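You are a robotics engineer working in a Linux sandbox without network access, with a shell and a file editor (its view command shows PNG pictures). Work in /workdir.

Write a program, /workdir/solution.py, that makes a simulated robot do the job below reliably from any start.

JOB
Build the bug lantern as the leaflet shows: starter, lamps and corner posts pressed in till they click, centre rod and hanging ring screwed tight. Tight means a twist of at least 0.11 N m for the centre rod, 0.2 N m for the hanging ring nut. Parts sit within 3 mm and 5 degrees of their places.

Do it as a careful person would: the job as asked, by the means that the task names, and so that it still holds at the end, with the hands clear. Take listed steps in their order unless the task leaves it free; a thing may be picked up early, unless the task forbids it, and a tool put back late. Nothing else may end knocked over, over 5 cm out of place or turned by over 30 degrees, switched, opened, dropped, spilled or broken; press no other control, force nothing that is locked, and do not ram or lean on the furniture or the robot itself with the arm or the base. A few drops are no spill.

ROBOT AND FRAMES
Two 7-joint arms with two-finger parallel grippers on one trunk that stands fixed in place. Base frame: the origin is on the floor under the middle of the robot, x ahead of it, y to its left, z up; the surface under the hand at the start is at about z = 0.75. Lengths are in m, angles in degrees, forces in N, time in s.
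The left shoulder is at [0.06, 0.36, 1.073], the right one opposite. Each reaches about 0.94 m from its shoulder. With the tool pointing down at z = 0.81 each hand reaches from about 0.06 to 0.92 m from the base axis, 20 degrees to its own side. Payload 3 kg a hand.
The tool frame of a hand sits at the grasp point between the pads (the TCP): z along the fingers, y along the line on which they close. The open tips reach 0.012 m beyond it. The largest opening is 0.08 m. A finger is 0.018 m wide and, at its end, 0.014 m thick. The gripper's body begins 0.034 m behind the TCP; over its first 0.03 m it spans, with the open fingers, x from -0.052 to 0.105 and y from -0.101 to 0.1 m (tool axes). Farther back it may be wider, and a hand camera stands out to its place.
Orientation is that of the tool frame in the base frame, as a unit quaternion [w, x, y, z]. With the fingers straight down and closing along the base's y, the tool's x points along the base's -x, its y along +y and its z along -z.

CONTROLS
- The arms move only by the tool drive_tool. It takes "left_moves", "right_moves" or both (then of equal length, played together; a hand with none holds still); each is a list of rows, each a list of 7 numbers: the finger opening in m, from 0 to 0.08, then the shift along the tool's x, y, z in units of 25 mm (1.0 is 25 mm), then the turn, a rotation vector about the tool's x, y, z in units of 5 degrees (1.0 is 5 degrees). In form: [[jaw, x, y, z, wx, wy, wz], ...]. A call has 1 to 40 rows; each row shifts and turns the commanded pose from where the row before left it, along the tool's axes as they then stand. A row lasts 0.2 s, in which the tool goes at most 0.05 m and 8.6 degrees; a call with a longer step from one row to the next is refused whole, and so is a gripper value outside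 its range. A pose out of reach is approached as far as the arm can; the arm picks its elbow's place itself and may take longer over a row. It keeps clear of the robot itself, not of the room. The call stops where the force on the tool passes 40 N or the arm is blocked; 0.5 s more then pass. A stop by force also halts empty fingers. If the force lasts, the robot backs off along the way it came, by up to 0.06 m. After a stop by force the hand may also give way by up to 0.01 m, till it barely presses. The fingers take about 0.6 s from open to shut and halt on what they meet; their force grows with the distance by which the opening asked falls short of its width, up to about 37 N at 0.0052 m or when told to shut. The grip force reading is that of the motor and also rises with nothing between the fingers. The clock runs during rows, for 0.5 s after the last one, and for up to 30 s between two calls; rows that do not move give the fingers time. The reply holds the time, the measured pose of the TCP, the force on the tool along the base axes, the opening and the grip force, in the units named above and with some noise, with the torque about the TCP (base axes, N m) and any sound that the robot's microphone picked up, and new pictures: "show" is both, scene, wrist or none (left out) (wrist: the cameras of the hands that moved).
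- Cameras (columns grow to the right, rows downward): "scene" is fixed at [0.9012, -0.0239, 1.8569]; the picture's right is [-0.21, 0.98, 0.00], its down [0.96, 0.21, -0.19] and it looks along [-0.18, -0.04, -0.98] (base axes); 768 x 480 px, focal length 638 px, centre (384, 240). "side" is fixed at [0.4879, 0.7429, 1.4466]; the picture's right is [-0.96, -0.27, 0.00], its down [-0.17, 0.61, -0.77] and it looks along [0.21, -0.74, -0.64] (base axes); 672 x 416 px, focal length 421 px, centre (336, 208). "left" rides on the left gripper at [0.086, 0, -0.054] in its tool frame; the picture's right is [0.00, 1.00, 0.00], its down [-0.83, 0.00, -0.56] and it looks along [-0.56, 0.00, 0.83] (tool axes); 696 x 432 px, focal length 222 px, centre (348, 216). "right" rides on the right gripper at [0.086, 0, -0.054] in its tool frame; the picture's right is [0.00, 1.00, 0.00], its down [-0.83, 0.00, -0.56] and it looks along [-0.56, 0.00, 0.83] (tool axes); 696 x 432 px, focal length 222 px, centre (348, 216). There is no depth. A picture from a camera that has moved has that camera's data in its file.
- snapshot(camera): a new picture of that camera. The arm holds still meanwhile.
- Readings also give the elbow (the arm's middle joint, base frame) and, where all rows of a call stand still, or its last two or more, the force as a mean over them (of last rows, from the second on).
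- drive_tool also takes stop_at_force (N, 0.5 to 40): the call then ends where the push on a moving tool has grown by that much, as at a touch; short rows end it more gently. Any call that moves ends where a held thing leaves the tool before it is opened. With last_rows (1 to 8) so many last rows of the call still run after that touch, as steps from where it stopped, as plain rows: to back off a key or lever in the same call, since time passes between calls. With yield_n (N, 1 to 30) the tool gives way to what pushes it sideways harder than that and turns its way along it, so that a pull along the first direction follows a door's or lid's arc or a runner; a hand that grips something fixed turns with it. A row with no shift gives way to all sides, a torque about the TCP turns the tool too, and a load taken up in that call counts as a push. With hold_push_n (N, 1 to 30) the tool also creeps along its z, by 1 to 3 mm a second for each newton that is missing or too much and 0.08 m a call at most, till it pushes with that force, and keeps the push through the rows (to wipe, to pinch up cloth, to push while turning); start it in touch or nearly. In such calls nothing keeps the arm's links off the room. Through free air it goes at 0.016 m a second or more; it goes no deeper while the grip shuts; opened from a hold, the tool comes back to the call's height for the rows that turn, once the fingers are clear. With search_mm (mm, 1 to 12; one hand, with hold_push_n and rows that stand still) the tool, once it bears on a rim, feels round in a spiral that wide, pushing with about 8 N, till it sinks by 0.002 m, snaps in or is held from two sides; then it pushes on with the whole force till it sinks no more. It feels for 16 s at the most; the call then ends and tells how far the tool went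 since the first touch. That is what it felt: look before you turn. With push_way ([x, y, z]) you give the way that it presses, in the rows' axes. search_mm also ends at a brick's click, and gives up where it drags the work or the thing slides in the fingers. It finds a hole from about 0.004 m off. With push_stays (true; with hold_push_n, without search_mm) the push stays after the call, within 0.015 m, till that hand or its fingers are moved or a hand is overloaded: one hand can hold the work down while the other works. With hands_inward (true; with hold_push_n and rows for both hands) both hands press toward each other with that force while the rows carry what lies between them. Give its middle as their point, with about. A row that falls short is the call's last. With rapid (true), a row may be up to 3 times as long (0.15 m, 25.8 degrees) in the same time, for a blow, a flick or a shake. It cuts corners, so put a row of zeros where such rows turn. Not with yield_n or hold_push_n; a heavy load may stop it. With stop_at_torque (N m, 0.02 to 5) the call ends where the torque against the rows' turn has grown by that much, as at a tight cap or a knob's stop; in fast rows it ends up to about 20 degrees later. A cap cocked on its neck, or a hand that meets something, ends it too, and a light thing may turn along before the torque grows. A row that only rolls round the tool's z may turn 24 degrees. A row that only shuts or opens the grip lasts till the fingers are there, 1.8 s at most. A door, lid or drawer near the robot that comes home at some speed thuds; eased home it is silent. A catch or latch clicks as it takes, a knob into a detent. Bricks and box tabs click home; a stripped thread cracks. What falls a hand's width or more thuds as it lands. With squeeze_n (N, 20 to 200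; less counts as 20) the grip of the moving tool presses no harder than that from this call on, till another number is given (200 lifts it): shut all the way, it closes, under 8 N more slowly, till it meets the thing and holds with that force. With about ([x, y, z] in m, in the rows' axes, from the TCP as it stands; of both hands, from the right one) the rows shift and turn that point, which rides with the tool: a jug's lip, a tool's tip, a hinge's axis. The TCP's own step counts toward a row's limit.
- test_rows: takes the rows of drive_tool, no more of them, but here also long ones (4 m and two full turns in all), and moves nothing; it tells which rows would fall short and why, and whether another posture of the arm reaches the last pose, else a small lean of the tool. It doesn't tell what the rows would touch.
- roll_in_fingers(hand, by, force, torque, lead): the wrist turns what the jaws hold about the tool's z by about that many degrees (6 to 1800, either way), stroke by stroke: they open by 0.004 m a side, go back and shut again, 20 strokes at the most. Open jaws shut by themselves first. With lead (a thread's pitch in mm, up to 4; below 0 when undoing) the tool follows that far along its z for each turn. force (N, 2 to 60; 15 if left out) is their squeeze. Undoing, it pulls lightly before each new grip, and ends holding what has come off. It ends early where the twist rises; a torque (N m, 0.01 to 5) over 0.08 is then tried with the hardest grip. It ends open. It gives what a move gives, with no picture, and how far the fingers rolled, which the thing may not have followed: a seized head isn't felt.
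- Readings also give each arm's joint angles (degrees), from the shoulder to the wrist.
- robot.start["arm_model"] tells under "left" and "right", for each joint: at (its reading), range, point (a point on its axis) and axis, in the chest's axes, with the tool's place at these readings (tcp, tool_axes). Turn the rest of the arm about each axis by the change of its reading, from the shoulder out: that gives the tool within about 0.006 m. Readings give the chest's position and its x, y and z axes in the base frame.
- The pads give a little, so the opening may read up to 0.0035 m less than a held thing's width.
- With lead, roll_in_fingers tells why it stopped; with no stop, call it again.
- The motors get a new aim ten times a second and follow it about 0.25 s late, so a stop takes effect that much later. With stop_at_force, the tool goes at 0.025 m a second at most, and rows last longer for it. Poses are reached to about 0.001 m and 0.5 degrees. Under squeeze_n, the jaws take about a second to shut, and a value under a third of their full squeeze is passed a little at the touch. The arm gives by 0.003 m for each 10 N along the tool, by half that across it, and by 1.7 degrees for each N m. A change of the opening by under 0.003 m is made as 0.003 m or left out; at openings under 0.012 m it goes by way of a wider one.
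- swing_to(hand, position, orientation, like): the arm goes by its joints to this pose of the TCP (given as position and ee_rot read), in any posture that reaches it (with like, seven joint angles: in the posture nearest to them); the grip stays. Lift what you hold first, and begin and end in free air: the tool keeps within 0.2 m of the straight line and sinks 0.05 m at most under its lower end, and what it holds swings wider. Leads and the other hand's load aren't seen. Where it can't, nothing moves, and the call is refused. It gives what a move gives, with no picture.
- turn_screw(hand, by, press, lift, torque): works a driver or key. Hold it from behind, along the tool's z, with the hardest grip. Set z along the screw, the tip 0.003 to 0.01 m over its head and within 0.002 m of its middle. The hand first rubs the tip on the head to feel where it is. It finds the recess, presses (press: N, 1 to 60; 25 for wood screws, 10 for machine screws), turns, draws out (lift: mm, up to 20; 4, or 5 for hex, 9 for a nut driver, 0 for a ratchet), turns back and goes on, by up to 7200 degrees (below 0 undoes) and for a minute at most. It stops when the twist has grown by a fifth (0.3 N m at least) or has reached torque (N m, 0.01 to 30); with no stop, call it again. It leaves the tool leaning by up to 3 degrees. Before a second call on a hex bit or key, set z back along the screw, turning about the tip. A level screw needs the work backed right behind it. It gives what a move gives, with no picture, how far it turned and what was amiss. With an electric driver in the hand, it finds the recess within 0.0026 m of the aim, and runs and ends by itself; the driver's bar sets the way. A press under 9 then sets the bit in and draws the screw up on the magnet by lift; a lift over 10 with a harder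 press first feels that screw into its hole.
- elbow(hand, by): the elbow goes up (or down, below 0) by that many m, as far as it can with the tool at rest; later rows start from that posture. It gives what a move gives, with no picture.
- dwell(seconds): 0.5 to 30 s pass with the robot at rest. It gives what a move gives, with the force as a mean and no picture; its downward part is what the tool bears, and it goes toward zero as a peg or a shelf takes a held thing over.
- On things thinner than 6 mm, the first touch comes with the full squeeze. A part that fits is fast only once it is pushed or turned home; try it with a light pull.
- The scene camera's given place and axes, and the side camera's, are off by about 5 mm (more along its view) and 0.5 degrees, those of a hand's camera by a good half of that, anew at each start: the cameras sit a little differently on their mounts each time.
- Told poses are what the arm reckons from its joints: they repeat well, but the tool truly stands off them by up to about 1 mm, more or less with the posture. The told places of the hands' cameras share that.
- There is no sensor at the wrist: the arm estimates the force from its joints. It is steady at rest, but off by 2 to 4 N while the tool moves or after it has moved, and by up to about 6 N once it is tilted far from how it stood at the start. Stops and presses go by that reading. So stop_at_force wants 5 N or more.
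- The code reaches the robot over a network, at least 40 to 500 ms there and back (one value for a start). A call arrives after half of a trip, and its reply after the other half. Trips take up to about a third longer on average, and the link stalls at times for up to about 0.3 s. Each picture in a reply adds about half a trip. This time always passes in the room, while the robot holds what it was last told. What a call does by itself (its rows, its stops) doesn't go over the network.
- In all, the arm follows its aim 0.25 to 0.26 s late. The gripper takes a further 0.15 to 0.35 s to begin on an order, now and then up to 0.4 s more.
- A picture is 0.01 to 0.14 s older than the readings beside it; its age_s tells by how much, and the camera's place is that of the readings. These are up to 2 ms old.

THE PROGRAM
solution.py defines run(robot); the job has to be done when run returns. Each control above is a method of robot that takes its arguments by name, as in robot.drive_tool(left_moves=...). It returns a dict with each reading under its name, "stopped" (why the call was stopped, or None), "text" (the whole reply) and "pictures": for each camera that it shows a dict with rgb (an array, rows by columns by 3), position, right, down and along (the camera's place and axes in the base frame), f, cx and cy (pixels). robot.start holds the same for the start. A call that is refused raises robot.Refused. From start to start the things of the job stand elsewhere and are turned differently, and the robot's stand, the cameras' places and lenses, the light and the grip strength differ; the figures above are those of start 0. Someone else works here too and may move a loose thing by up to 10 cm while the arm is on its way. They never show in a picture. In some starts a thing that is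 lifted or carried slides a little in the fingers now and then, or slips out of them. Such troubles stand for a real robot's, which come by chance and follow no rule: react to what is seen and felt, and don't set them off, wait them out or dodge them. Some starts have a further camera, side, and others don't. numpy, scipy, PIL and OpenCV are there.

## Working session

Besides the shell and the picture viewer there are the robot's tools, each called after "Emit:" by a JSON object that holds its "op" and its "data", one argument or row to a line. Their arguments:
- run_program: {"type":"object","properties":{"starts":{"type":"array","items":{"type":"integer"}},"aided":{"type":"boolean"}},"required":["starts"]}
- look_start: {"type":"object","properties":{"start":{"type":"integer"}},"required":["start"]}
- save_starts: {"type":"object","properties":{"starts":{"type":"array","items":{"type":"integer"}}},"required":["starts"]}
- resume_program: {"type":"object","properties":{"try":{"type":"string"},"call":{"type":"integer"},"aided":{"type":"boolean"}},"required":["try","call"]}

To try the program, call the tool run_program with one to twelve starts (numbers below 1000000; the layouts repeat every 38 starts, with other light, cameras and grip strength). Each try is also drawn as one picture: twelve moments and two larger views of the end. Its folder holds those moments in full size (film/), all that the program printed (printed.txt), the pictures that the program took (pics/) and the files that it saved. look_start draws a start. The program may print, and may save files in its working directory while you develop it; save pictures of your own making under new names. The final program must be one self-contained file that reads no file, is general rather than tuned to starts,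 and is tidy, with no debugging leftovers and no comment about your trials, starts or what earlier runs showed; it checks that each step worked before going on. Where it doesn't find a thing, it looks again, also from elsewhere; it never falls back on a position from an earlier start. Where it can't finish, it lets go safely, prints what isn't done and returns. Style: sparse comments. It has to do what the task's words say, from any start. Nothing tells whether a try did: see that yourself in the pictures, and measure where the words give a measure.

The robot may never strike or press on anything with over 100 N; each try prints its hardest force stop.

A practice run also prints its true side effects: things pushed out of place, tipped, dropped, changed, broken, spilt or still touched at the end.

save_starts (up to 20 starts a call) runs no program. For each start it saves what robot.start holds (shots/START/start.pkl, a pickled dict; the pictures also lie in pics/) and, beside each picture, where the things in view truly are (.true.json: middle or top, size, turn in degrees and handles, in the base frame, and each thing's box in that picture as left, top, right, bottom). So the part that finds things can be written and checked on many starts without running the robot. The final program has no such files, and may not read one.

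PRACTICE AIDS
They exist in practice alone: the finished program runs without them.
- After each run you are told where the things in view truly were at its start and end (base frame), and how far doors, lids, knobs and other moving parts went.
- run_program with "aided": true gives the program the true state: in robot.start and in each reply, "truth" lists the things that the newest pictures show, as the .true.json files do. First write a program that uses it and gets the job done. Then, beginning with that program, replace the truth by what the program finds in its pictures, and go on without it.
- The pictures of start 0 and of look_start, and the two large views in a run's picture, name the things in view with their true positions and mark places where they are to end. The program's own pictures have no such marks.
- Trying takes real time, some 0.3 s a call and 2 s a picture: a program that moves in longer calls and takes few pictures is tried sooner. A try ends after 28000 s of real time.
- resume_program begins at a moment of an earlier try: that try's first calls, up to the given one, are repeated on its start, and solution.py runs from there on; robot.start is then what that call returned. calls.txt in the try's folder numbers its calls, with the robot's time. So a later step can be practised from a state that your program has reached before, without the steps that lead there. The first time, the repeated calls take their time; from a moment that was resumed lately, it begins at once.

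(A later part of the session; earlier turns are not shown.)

```bash
cd /workdir; cat src/a_geom.py src/b_shapes.py
```

```text
"""Builds the bug lantern in the leaflet's order. Lengths are in mm, angles in degrees."""
import functools
import itertools
from dataclasses import dataclass, replace

import cv2
import numpy as np
from scipy.optimize import least_squares
from scipy.spatial import ConvexHull, cKDTree
from scipy.spatial.transform import Rotation

X, Y, Z = np.eye(3)
TABLE = 750.0
RNG = np.random.default_rng(1)


# ---------------------------------------------------------------- geometry

def unit(v):
    return v / (np.linalg.norm(v, axis=-1, keepdims=True) + 1e-12)


def shift(*p):
    T = np.eye(4)
    T[:3, 3] = np.hstack(p)
    return T


def turn(axis, angle=1.0):
    T = np.eye(4)
    T[:3, :3] = Rotation.from_rotvec(np.multiply(axis, angle), degrees=True).as_matrix()
    return T


def frame(p, x, y, z):
    T = shift(p)
    T[:3, :3] = np.column_stack([x, y, z])
    return T


def inv(T):
    return frame(-T[:3, :3].T @ T[:3, 3], *T[:3, :3])


def apply(T, points):
    return np.asarray(points, float) @ T[:3, :3].T + T[:3, 3]


def twist(d):
    return shift(d[:3]) @ turn(d[3:])


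def untwist(T):
    return np.r_[T[:3, 3], Rotation.from_matrix(T[:3, :3]).as_rotvec(degrees=True)]


def apart(A, B):
    d = untwist(inv(A) @ B)
    return np.linalg.norm(d[:3]), np.linalg.norm(d[3:])


def above(T, height):
    return shift(0, 0, height) @ T


def spun(T, point, axis, angle):
    return shift(point) @ turn(axis, angle) @ shift(-np.asarray(point)) @ T


def angle_between(a, b):
    return np.degrees(np.arccos(np.clip(np.sum(a * b, -1), -1, 1)))


def yaw_of(T):
    return np.degrees(np.arctan2(T[1, 0], T[0, 0]))


def wrap(angle, period=360):
    return (angle + period / 2) % period - period / 2


def box(x0, x1, y0, y1, z0, z1):
    return np.array(list(itertools.product((x0, x1), (y0, y1), (z0, z1))), float)


def disc(r, z, sides=16):
    a = np.arange(sides) * 2 * np.pi / sides
    r = r * 2 / (1 + np.cos(np.pi / sides))
    return np.column_stack([r * np.cos(a), r * np.sin(a), np.full(sides, float(z))])


def drum(r, z0, z1):
    return np.vstack([disc(r, z0), disc(r, z1)])


def rounded(w, d, r, z):
    a = np.radians([0, 30, 60, 90])
    arc = np.column_stack([w - r + r * np.cos(a), d - r + r * np.sin(a), np.full(4, float(z))])
    return np.vstack([arc, arc[::-1] * [-1, 1, 1], arc * [-1, -1, 1], arc[::-1] * [1, -1, 1]])


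def oblong(w, d, z):
    return np.array([[w, d, z], [-w, d, z], [-w, -d, z], [w, -d, z]], float)


def walls(*outlines):
    """The convex pieces of a closed wall whose cross-section runs through the given outlines."""
    rings = np.array(outlines)
    return [np.vstack([rings[:, i - 1], rings[:, i]]) for i in range(rings.shape[1])]


def chamfered(wall, z0, z1):
    return (0, z0), (0, z1), (0.25 * wall, z1), (wall, z1 - wall), (wall, z0)


def socket(w, d, wall, z0, z1):
    return walls(*[oblong(w - inset, d - inset, z) for inset, z in chamfered(wall, z0, z1)])


def sleeve(r, wall, z0, z1):
    return walls(*[disc(r - inset, z, 12) for inset, z in chamfered(wall, z0, z1)])


def paint(colour, solids, T=np.eye(4)):
    return [(apply(T, s), colour) for s in solids]


GREEN, CREAM, BLACK, GREY, WOOD, VIOLET, BRASS, STEEL, RED, WHITE, PAD = range(11)
COLOURS = np.array([(40, 68, 40), (195, 175, 145), (32, 30, 30), (155, 140, 122), (160, 112, 68), (120, 88, 145),
                    (185, 125, 35), (135, 122, 105), (160, 35, 30), (175, 165, 150), (55, 48, 48)], float)


class Shape:
    """A union of coloured convex solids, with points sampled along its edges and over its skin."""

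    def __init__(self, solids, pitch=2.0):
        self.solids, self.pitch = solids, pitch
        planes, edges, skin = [], [], []
        for points, _ in solids:
            hull = ConvexHull(points)
            faces = np.unique(np.round(hull.equations, 3) + 0.0, axis=0)
            planes.append(faces)
            for i, corners in enumerate(hull.simplices):
                for k, j in enumerate(hull.neighbors[i]):
                    n1, n2 = hull.equations[i, :3], hull.equations[j, :3]
                    if j > i and n1 @ n2 < 0.995:
                        a, b = points[np.delete(corners, k)]
                        n = max(1, round(np.linalg.norm(b - a) / pitch))
                        along = a + np.outer((np.arange(n) + 0.5) / n, b - a)
                        edges.append(np.hstack([along, np.tile(np.r_[unit(b - a), n1, n2], (n, 1))]))
            low, high = points.min(0), points.max(0)
            lattice = np.stack(np.meshgrid(*[np.linspace(a, b, int((b - a) / 7) + 2) for a, b in zip(low, high)]), -1)
            lattice = lattice.reshape(-1, 3)
            height = lattice @ faces[:, :3].T + faces[:, 3]
            lattice -= height.max(1, keepdims=True) * faces[height.argmax(1), :3]
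            on = (abs(height.max(1)) < 4) & ((lattice @ faces[:, :3].T + faces[:, 3]).max(1) < 0.2)
            skin += [points, lattice[on]]
        most = max(map(len, planes))
        self.planes = np.array([np.resize(p, (most, 4)) for p in planes], np.float32)
        self.colours = np.array([c for _, c in solids])
        self.low = np.array([p.min(0) for p, _ in solids], np.float32)
        self.high = np.array([p.max(0) for p, _ in solids], np.float32)
        edges = np.vstack(edges)
        self.edges = edges[RNG.permutation(len(edges))].reshape(-1, 4, 3)
        skin = np.vstack(skin + [edges[:, :3]])
        self.skin = skin[np.unique(np.round(skin / 4), axis=0, return_index=True)[1]]
        self.middle = (self.low.min(0) + self.high.max(0)).astype(float) / 2
        self.radius = np.linalg.norm(self.skin - self.middle, axis=1).max()

    def cast(self, origin, rays):
        """For the rays that hit: their indices, distances, colours and the normals there."""
        origin, rays = origin.astype(np.float32), rays.astype(np.float32)
        to = self.middle - origin
        near = np.flatnonzero((rays @ to) ** 2 > to @ to - self.radius ** 2 - 1)
        slope = 1 / (rays[near] + 1e-9)
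        enter, leave = np.zeros((1, 1), np.float32), np.full((1, 1), 1e5, np.float32)
        for k in range(3):
            a, b = (np.outer(slope[:, k], bound[:, k] - origin[k]) for bound in (self.low, self.high))
            enter, leave = np.maximum(enter, np.minimum(a, b)), np.minimum(leave, np.maximum(a, b))
        r, s = np.nonzero(enter <= leave)
        r = near[r]
        rate = np.einsum('nkj,nj->nk', self.planes[s, :, :3], rays[r]) + 1e-9
        t = -(self.planes[:, :, :3] @ origin + self.planes[:, :, 3])[s] / rate
        face = np.where(rate < 0, t, -1e9).argmax(1)
        enter = t[np.arange(len(r)), face]
        hit = np.flatnonzero((enter < np.where(rate > 0, t, 1e9).min(1)) & (enter > 0))
        hit = hit[np.argsort(enter[hit])]
        hit = hit[np.unique(r[hit], return_index=True)[1]]
        return r[hit], enter[hit], self.colours[s[hit]], self.planes[s[hit], face[hit], :3]


def joined(bodies):
    return Shape([(apply(T, s), c) for shape, T in bodies for s, c in shape.solids], bodies[0][0].pitch)


def cast(origin, rays, bodies):
    """Distance, colour, normal and body index of what each ray meets first; bodies are (shape, pose) pairs."""
    depth = np.where(rays[:, 2] < -0.05, (TABLE - 0.5 - origin[2]) / np.minimum(rays[:, 2], -0.05), 1e4)
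    colour, normal, owner = np.full(len(rays), WOOD), np.tile(Z, (len(rays), 1)), np.full(len(rays), -1)
    for k, (shape, T) in enumerate(bodies):
        i, t, c, n = shape.cast(apply(inv(T), origin), rays @ T[:3, :3])
        first = (t < depth[i]) | (owner[i] < 0)
        i = i[first]
        depth[i], colour[i], normal[i], owner[i] = t[first], c[first], n[first] @ T[:3, :3].T, k
    return depth, colour, normal, owner


# ---------------------------------------------------------------- the hand and the kit

def finger_shape():
    def slab(x, *section):
        return np.array([(s * x - 0.5, y, z) for y, z in section for s in (-1, 1)])

    body = [slab(8.75, (9.55, 10), (14.5, 10), (14.6, -5.5), (9.55, -5.5)),
            slab(9.4, (8.1, -5.5), (15.3, -5.5), (26.2, -21.8), (17.1, -21.8)),
            slab(9.4, (12.5, -24), (26.2, -21.8), (26.2, -34), (11, -34))]
    return paint(PAD, [slab(8.75, (0, 10), (9.55, 10), (9.55, -5.2), (0, -5.2))]) + paint(WHITE, body)


def finger_pair(gap):
    """Both fingers, with only those edges that stand out clearly in the hand's own camera."""
    shape = Shape([((s + [0, gap / 2, 0]) * [1, side, 1], c) for s, c in finger_shape() for side in (1, -1)], 1.0)
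    y, z, lengthwise = abs(shape.edges[:, 0, 1]) - gap / 2, shape.edges[:, 0, 2], abs(shape.edges[:, 1, 1]) < 0.9
    shape.edges = shape.edges[(y > 2.5) & ((z > -19) | ((y > 20) & (z > -30) & lengthwise))]
    return shape


FINGERS = [Shape([(s * [1, side, 1], c) for s, c in finger_shape()], 3.0) for side in (1, -1)]
HAND_BOXES = [(-20, 20, -103, 103, -48, -34), (-26, 26, -104, 104, -104, -48), (-53, -26, -17, 17, -82, -44),
              (74, 114, -15, 15, -84, -46), (26, 56, -8, 8, -100, -76), (56, 80, -8, 8, -90, -66),
              (-45, 45, -45, 45, -260, -94), (-75, -20, -80, -20, -150, -104)]
FINGER_BOXES = [(-9, 9, 0, 14.6, -5.5, 11), (-9.5, 9.5, 8, 20.5, -14, -5.5), (-9.5, 9.5, 11, 26.2, -34, -14)]
LINK = 62.0
PALM = Shape(paint(WHITE, [box(-15, 15, -100, 100, -60, -34)]), 20.0)
BODY = Shape(paint(WHITE, [box(*b) for b in HAND_BOXES]), 6.0)


def finger_bodies(tool, gap):
    return [(FINGERS[0], tool @ shift(0, gap / 2, 0)), (FINGERS[1], tool @ shift(0, -gap / 2, 0))]


FLOOR = 30.0
QUARTERS = [turn(Z, a) for a in (0, 90, 180, 270)]
HALVES = QUARTERS[::2]
ROUND = [turn(Z, a) for a in range(0, 360, 30)]


def base_solids():
    slab = [rounded(78.5, 78.5, 1, 0), rounded(81.5, 81.5, 4, 3), rounded(81.5, 81.5, 4, 28.5),
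            rounded(80, 80, 2.5, FLOOR)]
    solids = paint(GREEN, [np.vstack(slab)])
    for T in QUARTERS:
        solids += paint(GREEN, socket(13.3, 13.3, 3, FLOOR, 44), T @ shift(66, 66, 0))
        solids += paint(GREEN, [box(62.2, 70, -52.7, 52.7, FLOOR, 43.7)], T)
    for T in HALVES:
        solids += paint(BLACK, socket(48.5, 5, 3, FLOOR, 42), T @ shift(0, 28.5, 0))
        solids += paint(CREAM, socket(12.5, 19.5, 3.1, FLOOR, 43), T @ shift(34, 0, 0))
    return solids + paint(CREAM, sleeve(13.4, 2.8, FLOOR, 41), shift(0, -48, 0)) + paint(STEEL, [drum(3.1, FLOOR, 41)])


def tray_solids():
    rim = walls(rounded(125.5, 165.5, 13, 0), rounded(125.5, 165.5, 13, 11.5), rounded(123.5, 163.5, 11, 11.5),
                rounded(123.5, 163.5, 11, 0))
    return paint(GREY, [np.vstack([rounded(123.5, 163.5, 11, 0), rounded(123.5, 163.5, 11, 4)])] + rim)


def plate_solids(colour, w, h, bars, bar):
    rails = [box(-w, w, -1.5, 1.5, 0, 13.5), box(-w, w, -1.5, 1.5, h - 13.5, h)]
    rails += [box(x, x + 8, -1.5, 1.5, 13.5, h - 13.5) for x in (-w, w - 8)]
    places = np.linspace(8 - w, w - 8, bars + 2)[1:-1]
    return paint(colour, rails + [box(x - bar, x + bar, -1.2, 1.2, 13.5, h - 13.5) for x in places])


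def lamp_solids():
    tube = np.vstack([disc(6.25, 24, 12), disc(6.25, 99, 12), disc(4.7, 103, 12), disc(2, 105, 12)])
    return paint(CREAM, [box(-8.8, 8.8, -16, 16, 0, 24)]) + paint(VIOLET, [tube + [0, 7.2, 0], tube - [0, 7.2, 0]])


def ring_solids():
    hoop = walls(*[disc(13.6 + 2.2 * np.cos(a), 2.2 * np.sin(a), 14) for a in np.arange(10) * np.pi / 5])
    return paint(BRASS, [drum(12, 0, 16.5)]) + paint(BRASS, hoop, shift(0, 0, 31) @ turn(Y, 90))


def roof_solids():
    boss = walls(disc(13.8, 17), disc(13.8, 36), disc(3.6, 36), disc(3.6, 17))
    return paint(GREEN, [np.vstack([oblong(84, 84, 0), oblong(84, 84, 8.3), oblong(12, 12, 22)])] + boss)


RACK_SLOTS = {'wire grid': [shift(-42, y, 4) for y in (-126, -76)],
              'corner post': [shift(85, y, 4) for y in (-120, -40, 40, 120)],
              'guard panel': [shift(-42, y, 4) for y in (-22, 28, 78, 128)]}
ROD_SLOT = shift(95, -45, 4)


def rack_solids():
    sizes = {'wire grid': (48, 4.6), 'corner post': (13.2, 13.2), 'guard panel': (63, 4.6)}
    return tray_solids() + [s for name, slots in RACK_SLOTS.items() for T in slots
                            for s in paint(GREY, socket(*sizes[name], 2.6, 0, 16), T)]


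def holder_solids():
    lamps = [s for x in (30, 90) for s in paint(GREY, socket(12, 19.5, 3, 4, 12), shift(x, -110, 0))]
    return tray_solids() + lamps + paint(GREY, sleeve(11, 3, 0, 21), ROD_SLOT)


BASE = Shape(base_solids())
RACK = Shape(rack_solids(), 4.0)
TRAY = Shape(holder_solids(), 3.0)
LEAFLET = Shape(paint(CREAM, [box(0, 2, -210, 210, 0, 297)], turn(Y, 29)), 4.0)
ROD = Shape(paint(STEEL, [drum(7, 0, 89), drum(9.2, 89, 114.5), drum(2.5, 114.5, 160)]))
STARTER = Shape(paint(CREAM, [drum(10.4, 0, 20.3), drum(10.4, 27.3, 34)]) + paint(RED, [drum(10.4, 20.3, 27.3)]), 1.0)
LAMP = Shape(lamp_solids(), 1.5)
GRID = Shape(plate_solids(STEEL, 45, 100, 0, 0), 1.5)
POST = Shape(paint(BLACK, [box(-5.1, 5.1, -5.1, 5.1, 0, 120)] + [apply(T, box(2.6, 10, 2.6, 10, 0, 120)) for T in QUARTERS]))
PANEL = Shape(plate_solids(GREEN, 60, 104, 8, 1.5))
ROOF = Shape(roof_solids())
RING = Shape(ring_solids(), 1.0)


def resting(shape, *turns):
    """The poses in which the shape rests on the origin after each of these turns."""
    poses = [T @ shift(-shape.middle) for T in turns]
    return [shift(0, 0, -apply(T, shape.skin)[:, 2].min()) @ T for T in poses]


@dataclass(eq=False)
class Spot:
    """A place to grip a part: its x and z, the width there and the ways the jaws may lie round the part's axis."""
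    x: float
    z: float
    width: float
    spins: list
    cost: float = 0.0


@dataclass(eq=False)
class Kind:
    """turns leave it looking the same; seats are in the base's frame; depth is how far it goes in."""
    name: str
    shape: Shape
    turns: list
    rests: list
    spots: list = ()
    seats: list = ()
    depth: float = 0.0
    fastening: str = 'loose'
    quality: float = 0.6
    swivel: float = 180.0


UP, FLAT, ON_EDGE = np.eye(4), turn(Y, 90), turn(X, 90)
FLIP = shift(0, 0, 120) @ turn(X, 180)
CROSSWISE = QUARTERS[1::2]
KINDS = {k.name: k for k in [
    Kind('base', BASE, [UP], [UP], [Spot(x, 45, 67, HALVES) for x in (28, -28)]),
    Kind('rack', RACK, [UP], [UP], swivel=45),
    Kind('tray', TRAY, [UP], [UP], swivel=45),
    Kind('leaflet', LEAFLET, [UP], [UP], swivel=30),
    Kind('centre rod', ROD, ROUND, resting(ROD, UP, turn(Y, 88.6)),
         [Spot(0, 134, 5, ROUND), Spot(0, 70, 14, ROUND, 1)], [shift(0, 0, 36)], 5, 'screw'),
    Kind('starter', STARTER, ROUND, resting(STARTER, UP, FLAT),
         [Spot(0, 27, 20.8, ROUND), Spot(0, 31, 20.8, ROUND, 0.7)], [shift(0, -48, FLOOR)], 11, 'press'),
    Kind('lamp', LAMP, HALVES, resting(LAMP, UP, turn(Y, 92), turn(X, 91.6)),
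         [Spot(0, 12, 32, HALVES), Spot(0, 92, 12.5, CROSSWISE, 0.3), Spot(0, 12, 17.6, CROSSWISE, 0.3)]
         + [Spot(0, z, 27, HALVES) for z in (42, 67, 91)], [T @ shift(34, 0, FLOOR) for T in HALVES], 13, 'press'),
    Kind('wire grid', GRID, HALVES, resting(GRID, UP, ON_EDGE),
         [Spot(x, z, 3, HALVES, abs(x) / 40 + (z - 96) / 6) for x in (0, 8, -8, 16, -16, 24, -24, 34, -34, 42, -42) for z in (96, 101)],
         [T @ shift(0, 28.5, FLOOR) for T in HALVES], 12),
    Kind('corner post', POST, QUARTERS + [T @ FLIP for T in QUARTERS], resting(POST, UP, FLAT),
         [Spot(0, z, 20, QUARTERS) for z in (104, 16)] + [Spot(0, 60, 20, QUARTERS, 1)],
         [T @ shift(66, 66, FLOOR) for T in QUARTERS], 15, 'press'),
    Kind('guard panel', PANEL, HALVES, resting(PANEL, UP, ON_EDGE),
         [Spot(x, 100, 3, HALVES, abs(x) / 40) for x in (0, 18, -18, 28, -28, 37, -37)],
         [T @ shift(0, 66, 44) for T in QUARTERS], 106),
    Kind('roof', ROOF, QUARTERS, [UP], [Spot(0, 36, 27.6, ROUND)], [shift(0, 0, 150)], 40),
    Kind('hanging ring', RING, HALVES, resting(RING, UP, *[FLAT @ turn(Z, a) for a in (0, 35, 90, -35)]),
         [Spot(0, 45, 4.4, CROSSWISE), Spot(0, 11, 24, ROUND)], [shift(0, 0, 190) @ T for T in ROUND[:6]], 0, 'screw'),
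]}
```

```bash
cd /workdir; cat src/c_vision.py src/d_hand.py
```

```text
# ---------------------------------------------------------------- vision

MOUNT = frame([86.3, 0, -54.1], Y, unit(np.array([-0.8267, 0, -0.5627])), unit(np.array([-0.5627, 0, 0.8267])))


# Brightness, redness and blueness of each material against the table's wood (logarithms), with their spreads.
TINTS = {GREEN: (-0.6, -0.62, 0.12, 0.4, 0.12, 0.17), BLACK: (-1.2, -0.22, 0.33, 0.3, 0.1, 0.15),
         GREY: (0.1, -0.19, 0.29, 0.33, 0.06, 0.1), WOOD: (0.0, -0.01, 0.03, 0.35, 0.06, 0.11),
         VIOLET: (0.0, -0.08, 0.82, 0.35, 0.09, 0.17), BRASS: (-0.1, 0.0, -0.6, 0.45, 0.12, 0.24),
         RED: (-0.6, 0.5, 0.22, 0.4, 0.2, 0.18)}
TINT_OF = np.array([list(TINTS).index({CREAM: GREY, STEEL: GREY, WHITE: GREY, PAD: BLACK}.get(c, c)) for c in range(11)])


class Camera:
    def __init__(self):
        self.mount, self.wood = MOUNT, None


class View:
    """One picture. For a hand's camera it also knows the tool's pose and how far the fingers stood apart."""

    def __init__(self, picture, source, gap=None):
        self.source, self.gap, self.f = source, gap, picture['f']
        self.centre = np.array([picture['cx'], picture['cy']]) - 0.5
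        self.image = cv2.GaussianBlur(picture['rgb'].astype(np.float32), (0, 0), 0.6)
        self.size = np.array(self.image.shape[1::-1])
        axes = Rotation.from_matrix(np.column_stack([picture[k] for k in ('right', 'down', 'along')])).as_matrix()
        self.tool = frame(1000 * np.array(picture['position']), *axes.T) @ inv(MOUNT)
        self.blockers = [] if gap is None else [(PALM, self.tool)] + finger_bodies(self.tool, gap)
        if source.wood is None:
            pixels = self.project(np.column_stack([RNG.uniform([600, -500], [900, 500], (4000, 2)), np.full(4000, TABLE)]))
            colours = np.log(sample(self.image, pixels[self.shows(pixels)][None])[0] + 8)
            order = np.argsort(colours[:, 2] - colours[:, 0])
            source.wood = np.median(colours[order[:len(order) // 3]], axis=0)

    @property
    def camera(self):
        return self.tool @ self.source.mount

    def tints(self):
        """For each pixel, how likely it shows each material."""
        r, g, b = np.moveaxis(np.log(self.image + 8) - self.source.wood, 2, 0).astype(np.float32)
        traits = (r + g + b) / 3, r - g, b - g
        odds = np.array([(1 + sum(((traits[k] - t[k]) / t[k + 3]) ** 2 for k in range(3)) / 6) ** -4.5 for t in TINTS.values()])
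        return odds / (odds.sum(0) + 1e-3)

    def open_area(self, bodies):
        """For each pixel, whether it sees down to the table or a tray past the hands and these bodies."""
        pixels = np.stack(np.meshgrid(*[np.arange(1.5, n, 4) for n in self.size]), -1)
        rays = self.rays(pixels.reshape(-1, 2))
        depth, _, _, owner = cast(self.camera[:3, 3], rays, self.blockers + bodies)
        free = (owner < 0) | (self.camera[2, 3] + depth * rays[:, 2] < TABLE + 12)
        return cv2.resize(cv2.erode(free.reshape(pixels.shape[:2]).astype(np.float32), np.ones((2, 2))), tuple(self.size))

    def project(self, points):
        p = apply(inv(self.camera), points)
        return self.centre + self.f * p[..., :2] / np.maximum(p[..., 2:], 1.0)

    def rays(self, pixels):
        return unit(np.insert((pixels - self.centre) / self.f, 2, 1.0, axis=-1)) @ self.camera[:3, :3].T

    def shows(self, pixels, margin=2):
        return ((pixels > margin) & (pixels < self.size - 1 - margin)).all(-1)


def sample(image, pixels, mode=cv2.INTER_LINEAR):
    p = pixels.astype(np.float32)
    return cv2.remap(image, p[..., 0], p[..., 1], mode, borderMode=cv2.BORDER_REPLICATE)


def across(view, points, tangents):
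    pixels = view.project(points)
    step = view.project(points + 0.5 * tangents) - pixels
    return pixels, unit(step)[:, ::-1] * [1, -1], 2 * np.linalg.norm(step, axis=1)


def outline(view, shape, T, others, most=450):
    """The shape's edge points that should show in the view, with the colour step across each and a weight."""
    origin = view.camera[:3, 3]
    edges = shape.edges
    sight = edges[:, 0] - apply(inv(T), origin)
    front = np.einsum('nkj,nj->nk', edges[:, 2:], sight) < 0
    sharp = np.einsum('nj,nj->n', edges[:, 2], edges[:, 3]) < 0.75
    edges = edges[(front[:, 0] != front[:, 1]) | (sharp & front[:, 0])]
    points = apply(T, edges[:, 0])
    pixels, normals, scale = across(view, points, edges[:, 1] @ T[:3, :3].T)
    keep = np.flatnonzero(view.shows(pixels) & (RNG.random(len(edges)) < 1.2 * scale))[:4 * most]
    edges, points, pixels, normals = edges[keep], points[keep], pixels[keep], normals[keep]
    probes = np.vstack([pixels, pixels - 0.9 * normals, pixels + 0.9 * normals])
    found = cast(origin, view.rays(probes), [(shape, T)] + others)
    depth, colour, normal, owner = (a.reshape(3, len(edges), *a.shape[1:]) for a in found)
    distance = np.linalg.norm(points - origin, axis=1)
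    seen = (depth[0] > distance - 1.2) & ((owner[1] == 0) | (owner[2] == 0))
    seen &= ~((owner[1:] != 0) & (depth[1:] < distance - 4)).any(0)
    step, mean = COLOURS[colour[2]] - COLOURS[colour[1]], COLOURS[colour[2]] + COLOURS[colour[1]]
    level = np.linalg.norm(mean, axis=1, keepdims=True)
    brighter = (step * mean).sum(1, keepdims=True) / level ** 2
    step = np.where(abs(brighter) > 0.25, step, step - brighter * mean)
    vague = (colour[1:] == STEEL).any(0) | ((colour[1:] == WHITE).any(0) & (abs(brighter[:, 0]) < 0.25))
    signed = (np.linalg.norm(step, axis=1) > 0.06 * level[:, 0]) & ~vague
    step = unit(step) * np.where(abs(brighter) > 0.25, 1.0, 1.8) * signed[:, None]
    crease = (normal[1] * normal[2]).sum(1) < 0.8
    weight = np.where(signed, 1.0, np.where(colour[1] != colour[2], 0.7, 0.3 * crease)) * seen
    keep = np.flatnonzero(weight)[:most]
    return edges[keep, :2], step[keep], weight[keep]


def peaks(view, pixels, normals, steps, reach):
    """Offsets and strengths of the clearest edges on a line across each pixel."""
    offsets = np.arange(-2 * reach - 3, 2 * reach + 4) / 2
    profile = sample(view.image, pixels[:, None] + offsets[:, None] * normals[:, None], cv2.INTER_CUBIC)
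    change = profile[:, 2:] - profile[:, :-2]
    signed = np.einsum('nmc,nc->nm', change, steps)
    slope = np.where(steps.any(1)[:, None], signed, np.linalg.norm(change, axis=2))
    a, b, c = slope[:, :-2], slope[:, 1:-1], slope[:, 2:]
    top = (b > a) & (b >= c) & (b > 0)
    place = offsets[2:-2] + top * 0.25 * (a - c) / np.minimum(a - 2 * b + c, -1e-6)
    relative = top * b / (np.linalg.norm(profile[:, 2:-2], axis=2) + 30)
    strength = relative ** 2 / (relative ** 2 + 0.035 ** 2)
    strength *= (0.55 + 0.45 * relative / (relative.max(1, keepdims=True) + 1e-6))
    best = np.argsort(-strength, axis=1)[:, :2 + reach // 2]
    return np.take_along_axis(place, best, 1), np.take_along_axis(strength, best, 1)


def nearest(moves, places, strengths, blur):
    error = places - moves[..., None]
    match = strengths * np.exp(-0.5 * (error / blur) ** 2)
    k = match.argmax(-1)[..., None]
    return np.take_along_axis(error, k, -1)[..., 0], np.take_along_axis(match, k, -1)[..., 0]


def fit(shape, T, views, others, sigma, about=None, blocked=True):
    """Moves the shape onto the edges in the views. sigma says how far off it may be along and round the axes
    of the frame `about`. Returns the pose, the share of its edges that were found and the information matrix."""
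    about = T @ shift(shape.middle) if about is None else about
    sigma = np.asarray(sigma, float)
    start, d, quality, information = inv(about) @ T, np.zeros(6), 0.0, np.zeros((6, 6))
    lines = None
    for stage in range(3):
        F = about @ twist(d * sigma)
        T = F @ start
        if stage < 2:
            lines = [(v, *outline(v, shape, T, others + (v.blockers if blocked else []), 600 // (len(views) + 1)))
                     for v in views]
            lines = [line for line in lines if len(line[1]) > 5]
        if not lines:
            return T, 0.0, information
        rows = []
        for view, edges, steps, weight in lines:
            points = apply(T, edges[:, 0])
            pixels, normals, _ = across(view, points, edges[:, 1] @ T[:3, :3].T)
            moved = [points + 0.1 * a for a in about[:3, :3].T]
            moved += [points + np.radians(0.1) * np.cross(a, points - F[:3, 3]) for a in about[:3, :3].T]
            rows.append((view, pixels, normals, steps, 10 * ((view.project(np.array(moved)) - pixels) * normals).sum(2).T))
        raw = np.vstack([r[4] for r in rows])
        J, weight = raw * sigma, np.concatenate([line[3] for line in lines])
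        spread = np.percentile(np.linalg.norm(J, axis=1), 85)
        reach = int(np.clip(2.5 * spread, 3, 24)) if stage == 0 else 3
        places, strengths = (np.vstack(a) for a in zip(*[peaks(*r[:4], reach) for r in rows]))
        weight = weight / weight.sum()
        tries, blurs = np.zeros((1, 6)), [1.2, 0.9, 0.7, 0.7, 0.7]
        if stage == 0:
            blur = np.clip(spread / 4, 1.0, 2.5)
            grid = np.arange(-reach, reach + 0.1, 0.5)
            table = nearest(np.tile(grid[:, None], len(J)), places, strengths, blur)[1]
            tries = RNG.normal(size=(2500, 6)) * RNG.uniform(0.4, 1.3, (2500, 1)) * (sigma > 0)
            cells = np.clip(np.rint(2 * (tries @ J.T + reach)), 0, len(grid) - 1).astype(int)
            score = table[cells, np.arange(len(J))] @ weight - 0.004 * (tries ** 2).sum(1)
            tries = np.vstack([np.zeros(6), tries[np.argsort(-score)[:15]]])
            blurs = np.geomspace(blur, 0.8, 7)
        for blur in blurs:
            error, match = nearest(tries @ J.T, places, strengths, blur)
            w = 250 * match * weight
            H = np.einsum('kn,ni,nj->kij', w, J, J, optimize=True) + np.eye(6)
            tries = tries + np.linalg.solve(H, ((w * error) @ J - tries - d)[..., None])[..., 0]
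        match = nearest(tries @ J.T, places, strengths, 0.8)[1]
        k = np.argmax(match @ weight - 0.004 * ((tries + d) ** 2).sum(1))
        d, quality = d + tries[k], match[k] @ weight
        information = raw.T @ (raw * (250 * match[k] * weight)[:, None])
    return about @ twist(d * sigma) @ start, quality, information


def colour_match(shape, T, views, others):
    """How well the pictures' colours agree with the shape where it should show."""
    points = apply(T, shape.skin[RNG.integers(len(shape.skin), size=300)] * 0.9 + 0.1 * shape.middle)
    tints, odds = [], []
    for view in views:
        pixels = view.project(points)
        pixels = pixels[view.shows(pixels)]
        _, colour, _, owner = cast(view.camera[:3, 3], view.rays(pixels), [(shape, T)] + others + view.blockers)
        column, row = np.rint(pixels[owner == 0]).astype(int).T
        tints += list(TINT_OF[colour[owner == 0]])
        odds += list(view.tints[TINT_OF[colour[owner == 0]], row, column])
    tints, odds = np.array(tints), np.array(odds)
    return np.average(odds, weights=np.bincount(tints)[tints] ** -0.5) if len(odds) > 15 else 0.0


def marks(shape, T):
    """Points in the shape with their tints, and points round it, as rows of x, y, z, tint and weight."""
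    low, high = apply(T, shape.skin).min(0), apply(T, shape.skin).max(0)
    aims = apply(T, shape.skin[RNG.integers(len(shape.skin), size=900)] * 0.93 + 0.07 * shape.middle)
    eye = (low + high) / 2 + [-170, 0, 300]
    rays = unit(aims - eye)
    depth, colour, _, owner = cast(eye, rays, [(shape, T)])
    points, tints = (eye + rays * depth[:, None])[owner == 0], TINT_OF[colour[owner == 0]]
    share = np.bincount(tints)[tints] ** -0.8 * np.where(tints == TINT_OF[GREY], 0.25, 1)
    pick = RNG.choice(len(points), 48, p=share / share.sum())
    rows = np.column_stack([points[pick], tints[pick], np.full(48, 1 / 48)])
    flat = apply(T, shape.skin)[:, :2]
    rim = cv2.convexHull(flat.astype(np.float32))[:, 0].astype(float)
    rim = np.vstack([rim, rim[:1]])
    length = np.r_[0, np.cumsum(np.linalg.norm(np.diff(rim, axis=0), axis=1))]
    rim = np.column_stack([np.interp(np.linspace(0, length[-1], 24, endpoint=False), length, c) for c in rim.T])
    rim += 9 * unit(np.roll(rim, -1, 0) - np.roll(rim, 1, 0))[:, ::-1] * [1, -1]
    main = np.bincount(tints[pick]).argmax()
    return np.vstack([rows, np.column_stack([rim, np.full((24, 3), [min(high[2], 10), main, -0.5 / 24])])])


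def seeds(kind, views, region, others, count):
    """The poses on the table within the region (x0, x1, y0, y1) whose colours suit the kind best."""
    shape = kind.shape
    cell, pad = 2.5, int(shape.radius / 2.5) + 8
    xs, ys = (np.arange(a - pad * cell, b + pad * cell, cell) for a, b in (region[:2], region[2:]))
    size = len(xs) - 2 * pad, len(ys) - 2 * pad
    areas = [view.open_area(others) for view in views]

    @functools.cache
    def level(z):
        pixels = [v.project(np.stack(np.broadcast_arrays(xs[:, None], ys, TABLE + 2 + z), -1)) for v in views]
        return [(v, p, v.shows(p) * sample(area, p)) for v, p, area in zip(views, pixels, areas)]

    @functools.cache
    def chart(z, tint):
        odds = sum(seen * sample(v.tints[tint], p) for v, p, seen in level(z))
        return cv2.GaussianBlur((odds + 0.02) / (sum(seen for _, _, seen in level(z)) + 0.15), (0, 0), 0.8)

    found = []
    for rest in kind.rests:
        rows = marks(shape, rest)
        for yaw in np.arange(-kind.swivel, kind.swivel, 90 / int(shape.radius / 10 + 3)):
            score = np.zeros(size, np.float32)
            cells = np.rint(apply(turn(Z, yaw), rows[:, :3])[:, :2] / cell).astype(int) + pad
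            for (i, j), (_, _, z, tint, weight) in zip(cells, rows):
                score += weight * chart(5 * round(z / 5), int(tint))[i:i + size[0], j:j + size[1]]
            tops = np.argwhere(score == cv2.dilate(score, np.ones((9, 9))))
            tops = tops[np.argsort(-score[tuple(tops.T)])[:4]]
            found += [(score[i, j], shift(xs[i + pad], ys[j + pad], TABLE + 2) @ turn(Z, yaw) @ rest) for i, j in tops]
    found.sort(key=lambda f: -f[0])
    return [T for score, T in found if score > 0.55 * found[0][0]][:60 * count]


def alike(kind, A, B, distance, angle):
    if np.linalg.norm(apply(A, kind.shape.middle) - apply(B, kind.shape.middle)) > distance:
        return False
    return max(np.trace((A @ S)[:3, :3].T @ B[:3, :3]) for S in kind.turns) > 1 + 2 * np.cos(np.radians(angle))


def clearest(views, shape, T, others, count=3):
    """The views that show most of the shape."""
    points = apply(T, shape.skin[RNG.integers(len(shape.skin), size=60)] * 0.9 + 0.1 * shape.middle)

    def merit(view):
        pixels = view.project(points)
        depth, _, _, owner = cast(view.camera[:3, 3], view.rays(pixels), [(shape, T)] + others + view.blockers)
        return ((owner == 0) * view.shows(pixels) / depth).sum()

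    return views if len(views) <= count else sorted(views, key=merit)[-count:]


def settle(kind, T, views, others, sigma):
    """Fits a resting thing; sigma is its doubt sideways, in height, in tilt and in yaw. Returns pose and credit."""
    side, height, tilt, yaw = sigma
    about, views = shift(apply(T, kind.shape.middle)), clearest(views, kind.shape, T, others)
    T, quality, _ = fit(kind.shape, T, views, others, [side, side, height, tilt, tilt, yaw], about)
    return T, quality / kind.quality * min(1.0, 0.25 + colour_match(kind.shape, T, views, others))


def search(kind, views, region, others, taken=(), count=8):
    """The likeliest pose of a thing of this kind in the region, away from the poses already taken."""
    tried, best, spacing = [], (None, 0.0), 8 + np.ptp(kind.shape.skin[:, :2], axis=0).min() / 2
    for T in seeds(kind, views, region, others, count):
        if any(alike(kind, T, S, spacing, 180) for S in taken) or any(alike(kind, T, S, 14, 20) for S in tried):
            continue
        tried.append(T)
        T, _ = settle(kind, T, views, others, (3, 1.5, 1, 250 / kind.shape.radius))
        T, credit = settle(kind, T, views, others, (1.5, 1, 60 / kind.shape.radius, 120 / kind.shape.radius))
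        if credit > best[1] and not any(alike(kind, T, S, spacing, 180) for S in taken):
            best = T, credit
        if len(tried) == count:
            break
    return best


def calibrate(views, base=None):
    """Finds how a hand's camera sits on its mount, from the fingers and, if it is known, the base in its pictures."""
    source, terms = views[0].source, []

    def term(view, T, information, about, doubt):
        spread = np.linalg.inv(information + 1e-3 * np.eye(6)) + np.diag(np.square(doubt))
        return view.tool, inv(view.camera) @ about, inv(T) @ about, np.linalg.cholesky(np.linalg.inv(spread)).T

    def misses(d):
        mount, moved = MOUNT @ twist(d[:6]), twist(np.r_[d[6:9], 0, 0, d[9]])
        rows = [W @ untwist(inv(tool @ mount @ seen) @ (base @ moved if on_base else tool) @ local)
                for on_base, (tool, seen, local, W) in terms]
        return np.concatenate(rows + [d[:6] / [3, 3, 3, 0.3, 0.3, 0.3], d[6:] / [9, 9, 0.7, 9]])

    for view in views:
        pair, T = finger_pair(view.gap), view.tool
        for sigma in ([3, 3, 3, 0.1, 0.1, 0.1], [1, 1, 1, 0.2, 0.2, 0.2]):
            T, quality, information = fit(pair, T, [view], [], sigma, view.tool, blocked=False)
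        if quality > 0.6:
            terms.append((False, term(view, T, information, T, [0.6, 0.15, 0.6, 0.08, 0.5, 0.08])))
        if base is not None:
            about = base @ shift(0, 0, 35)
            T, quality, information = fit(BASE, base, [view], [], [2, 2, 1, 0.25, 0.25, 0.7], about)
            if quality > 0.35:
                terms.append((True, term(view, T, information, T @ shift(0, 0, 35), [0.5, 0.5, 0.5, 0.1, 0.1, 0.1])))
    source.mount = MOUNT @ twist(least_squares(misses, np.zeros(10), loss='soft_l1').x[:6])


# ---------------------------------------------------------------- arms and hands

class Setback(Exception):
    """A step did not go as planned."""


class Arm:
    """One arm's kinematics, for many postures at once."""

    def __init__(self, start, name):
        model = start['arm_model'][name]
        chest = frame(1000 * np.array(start['chest position']), *start['chest axes'])
        self.zero = np.array(model['at'], float)
        self.points = apply(chest, 1000 * np.array(model['point']))
        self.axes = unit(np.array(model['axis']) @ chest[:3, :3].T)
        self.tool = chest @ frame(1000 * np.array(model['tcp']), *model['tool_axes'])
        self.low, self.high = (np.array(model['range']) + [9, -9]).T
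        self.low[3] = 34

    def forward(self, joints):
        """The tool's pose, and a point and the direction of each joint's axis."""
        R, t, points, axes = np.tile(np.eye(3), (len(joints), 1, 1)), np.zeros((len(joints), 3)), [], []
        for p, a, angle in zip(self.points, self.axes, np.radians(joints - self.zero).T[:, :, None, None]):
            points.append(R @ p + t)
            axes.append(R @ a)
            K = np.cross(np.eye(3), a)
            R = R @ (np.eye(3) + np.sin(angle) * K + (1 - np.cos(angle)) * K @ K)
            t = points[-1] - R @ p
        T = np.tile(np.eye(4), (len(joints), 1, 1))
        T[:, :3, :3], T[:, :3, 3] = R, t
        return T @ self.tool, np.stack(points, 1), np.stack(axes, 1)

    def guess(self, goals):
        reach = goals[:, :3, 3] - 200 * goals[:, :3, 2] - self.points[0]
        joints = np.tile([0.0, 30, 0, 80, 0, 70, 0], (len(goals), 1))
        joints[:, 0] = np.degrees(np.arctan2(reach[:, 1], reach[:, 0])) * np.sign(self.axes[0, 2])
        T, _, axes = self.forward(joints)
        rest = Rotation.from_matrix(goals[:, :3, :3] @ T[:, :3, :3].transpose(0, 2, 1)).as_quat()
        roll = 2 * np.degrees(np.arctan2((rest[:, :3] * axes[:, 6]).sum(1), rest[:, 3]))
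        middle = (self.low[6] + self.high[6]) / 2
        joints[:, 6] = np.clip(middle + wrap(roll - middle), self.low[6], self.high[6])
        return joints

    def solve(self, goals, joints=None):
        """Joint angles for the goals, and by how much the tool then misses each."""
        joints = self.guess(goals) if joints is None else np.tile(joints, (len(goals), 1))
        for _ in range(30):
            T, points, axes = self.forward(joints)
            swing = Rotation.from_matrix(goals[:, :3, :3] @ T[:, :3, :3].transpose(0, 2, 1)).as_rotvec()
            error = np.hstack([goals[:, :3, 3] - T[:, :3, 3], 300 * swing])
            if abs(error).max() < 0.05:
                break
            J = np.concatenate([np.cross(axes, T[:, None, :3, 3] - points), 300 * axes], 2)
            for _ in range(2):
                step = np.degrees(J @ np.linalg.solve(J.transpose(0, 2, 1) @ J + 100 * np.eye(6), error[..., None]))[..., 0]
                J = J * ~((joints <= self.low) & (step < 0) | (joints >= self.high) & (step > 0))[..., None]
            step /= np.maximum(1, abs(step).max(1, keepdims=True) / 15)
            joints = np.clip(joints + step, self.low, self.high)
        return joints, np.linalg.norm(error, axis=1)

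    def knuckles(self, joints):
        """Middles of balls of radius LINK that cover the wrist and the forearm."""
        T, points, axes = self.forward(joints)
        wrist, back = points[:, 5], unit(points[:, 3] - points[:, 5])
        balls = [wrist + d * back + s * axes[:, 5] for d in (0, 90, 180, 280) for s in (-40, 40)]
        return np.stack(balls + [(wrist + T[:, :3, 3] - 207 * T[:, :3, 2]) / 2], 1)


class Hand:
    def __init__(self, robot, name):
        self.robot, self.name, self.side = robot, name, 1 if name == 'left' else -1
        self.arm, self.camera, self.jaw = Arm(robot.start, name), Camera(), 80.0
        self.part = self.grip = self.source = None
        self.read(robot.start)

    def read(self, reply):
        w, x, y, z = reply[self.name + '_ee_rot']
        self.pose = frame(1000 * np.array(reply[self.name + '_position']), *Rotation.from_quat([x, y, z, w]).as_matrix().T)
        self.joints = np.array(reply[self.name + '_joint angles'])
        self.gap = 1000 * reply[self.name + '_finger_gap']
        self.force = np.array(reply[self.name + '_wrist_force'])
        self.torque = np.array(reply[self.name + '_torque'])
        self.stopped, self.heard = reply['stopped'] or '', str(reply.get('heard') or '')

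    def rows(self, poses, stride=45.0):
        rows, here = [], self.pose
        for goal in poses:
            d = untwist(inv(here) @ goal)
            count = int(max(np.linalg.norm(d[:3]) / stride, np.linalg.norm(d[3:]) / 8.2)) + 1
            rows += [np.r_[d[:3] @ turn(d[3:], k / count)[:3, :3], d[3:]] / count for k in range(count)]
            here = goal
        return rows

    def scaled(self, rows):
        return {self.name + '_moves': [[min(float(self.jaw), 80) / 1000, *map(float, row[:3] / 25), *map(float, row[3:] / 5)] for row in rows]}

    def drive(self, rows, still=0, **options):
        """Plays the rows. Returns whether a stop that was asked for ended them."""
        rows = list(rows) + [np.zeros(6)] * still
        for first in range(0, len(rows), 40):
            self.read(self.robot.drive_tool(**self.scaled(rows[first:first + 40]), **options))
            if 'left the tool' in self.stopped or (self.stopped and not options):
                raise Setback(f'the {self.name} hand {self.stopped}')
            if self.stopped:
                return True
        return False

    def move(self, *poses, stride=45.0, still=0, **options):
        return self.drive(self.rows(poses, stride), still, **options)

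    def swing(self, goal):
        x, y, z, w = Rotation.from_matrix(goal[:3, :3]).as_quat().tolist()
        like = self.arm.solve(goal[None])[0][0].tolist()
        self.read(self.robot.swing_to(hand=self.name, position=(goal[:3, 3] / 1000).tolist(), orientation=[w, x, y, z], like=like))
        self.drive([], 2)

    def falls_short(self, poses):
        rows = self.rows(poses)
        return len(rows) <= 40 and 'short by' in self.robot.test_rows(**self.scaled(rows))['text']

    def open(self, width):
        self.jaw = width
        self.drive([], 1)

    def look(self):
        view = View(self.robot.snapshot(camera=self.name)['pictures'][self.name], self.camera, self.gap)
        self.pose = view.tool
        return view

    def bodies(self):
        return [(BODY, self.pose)] + finger_bodies(self.pose, self.gap)
```

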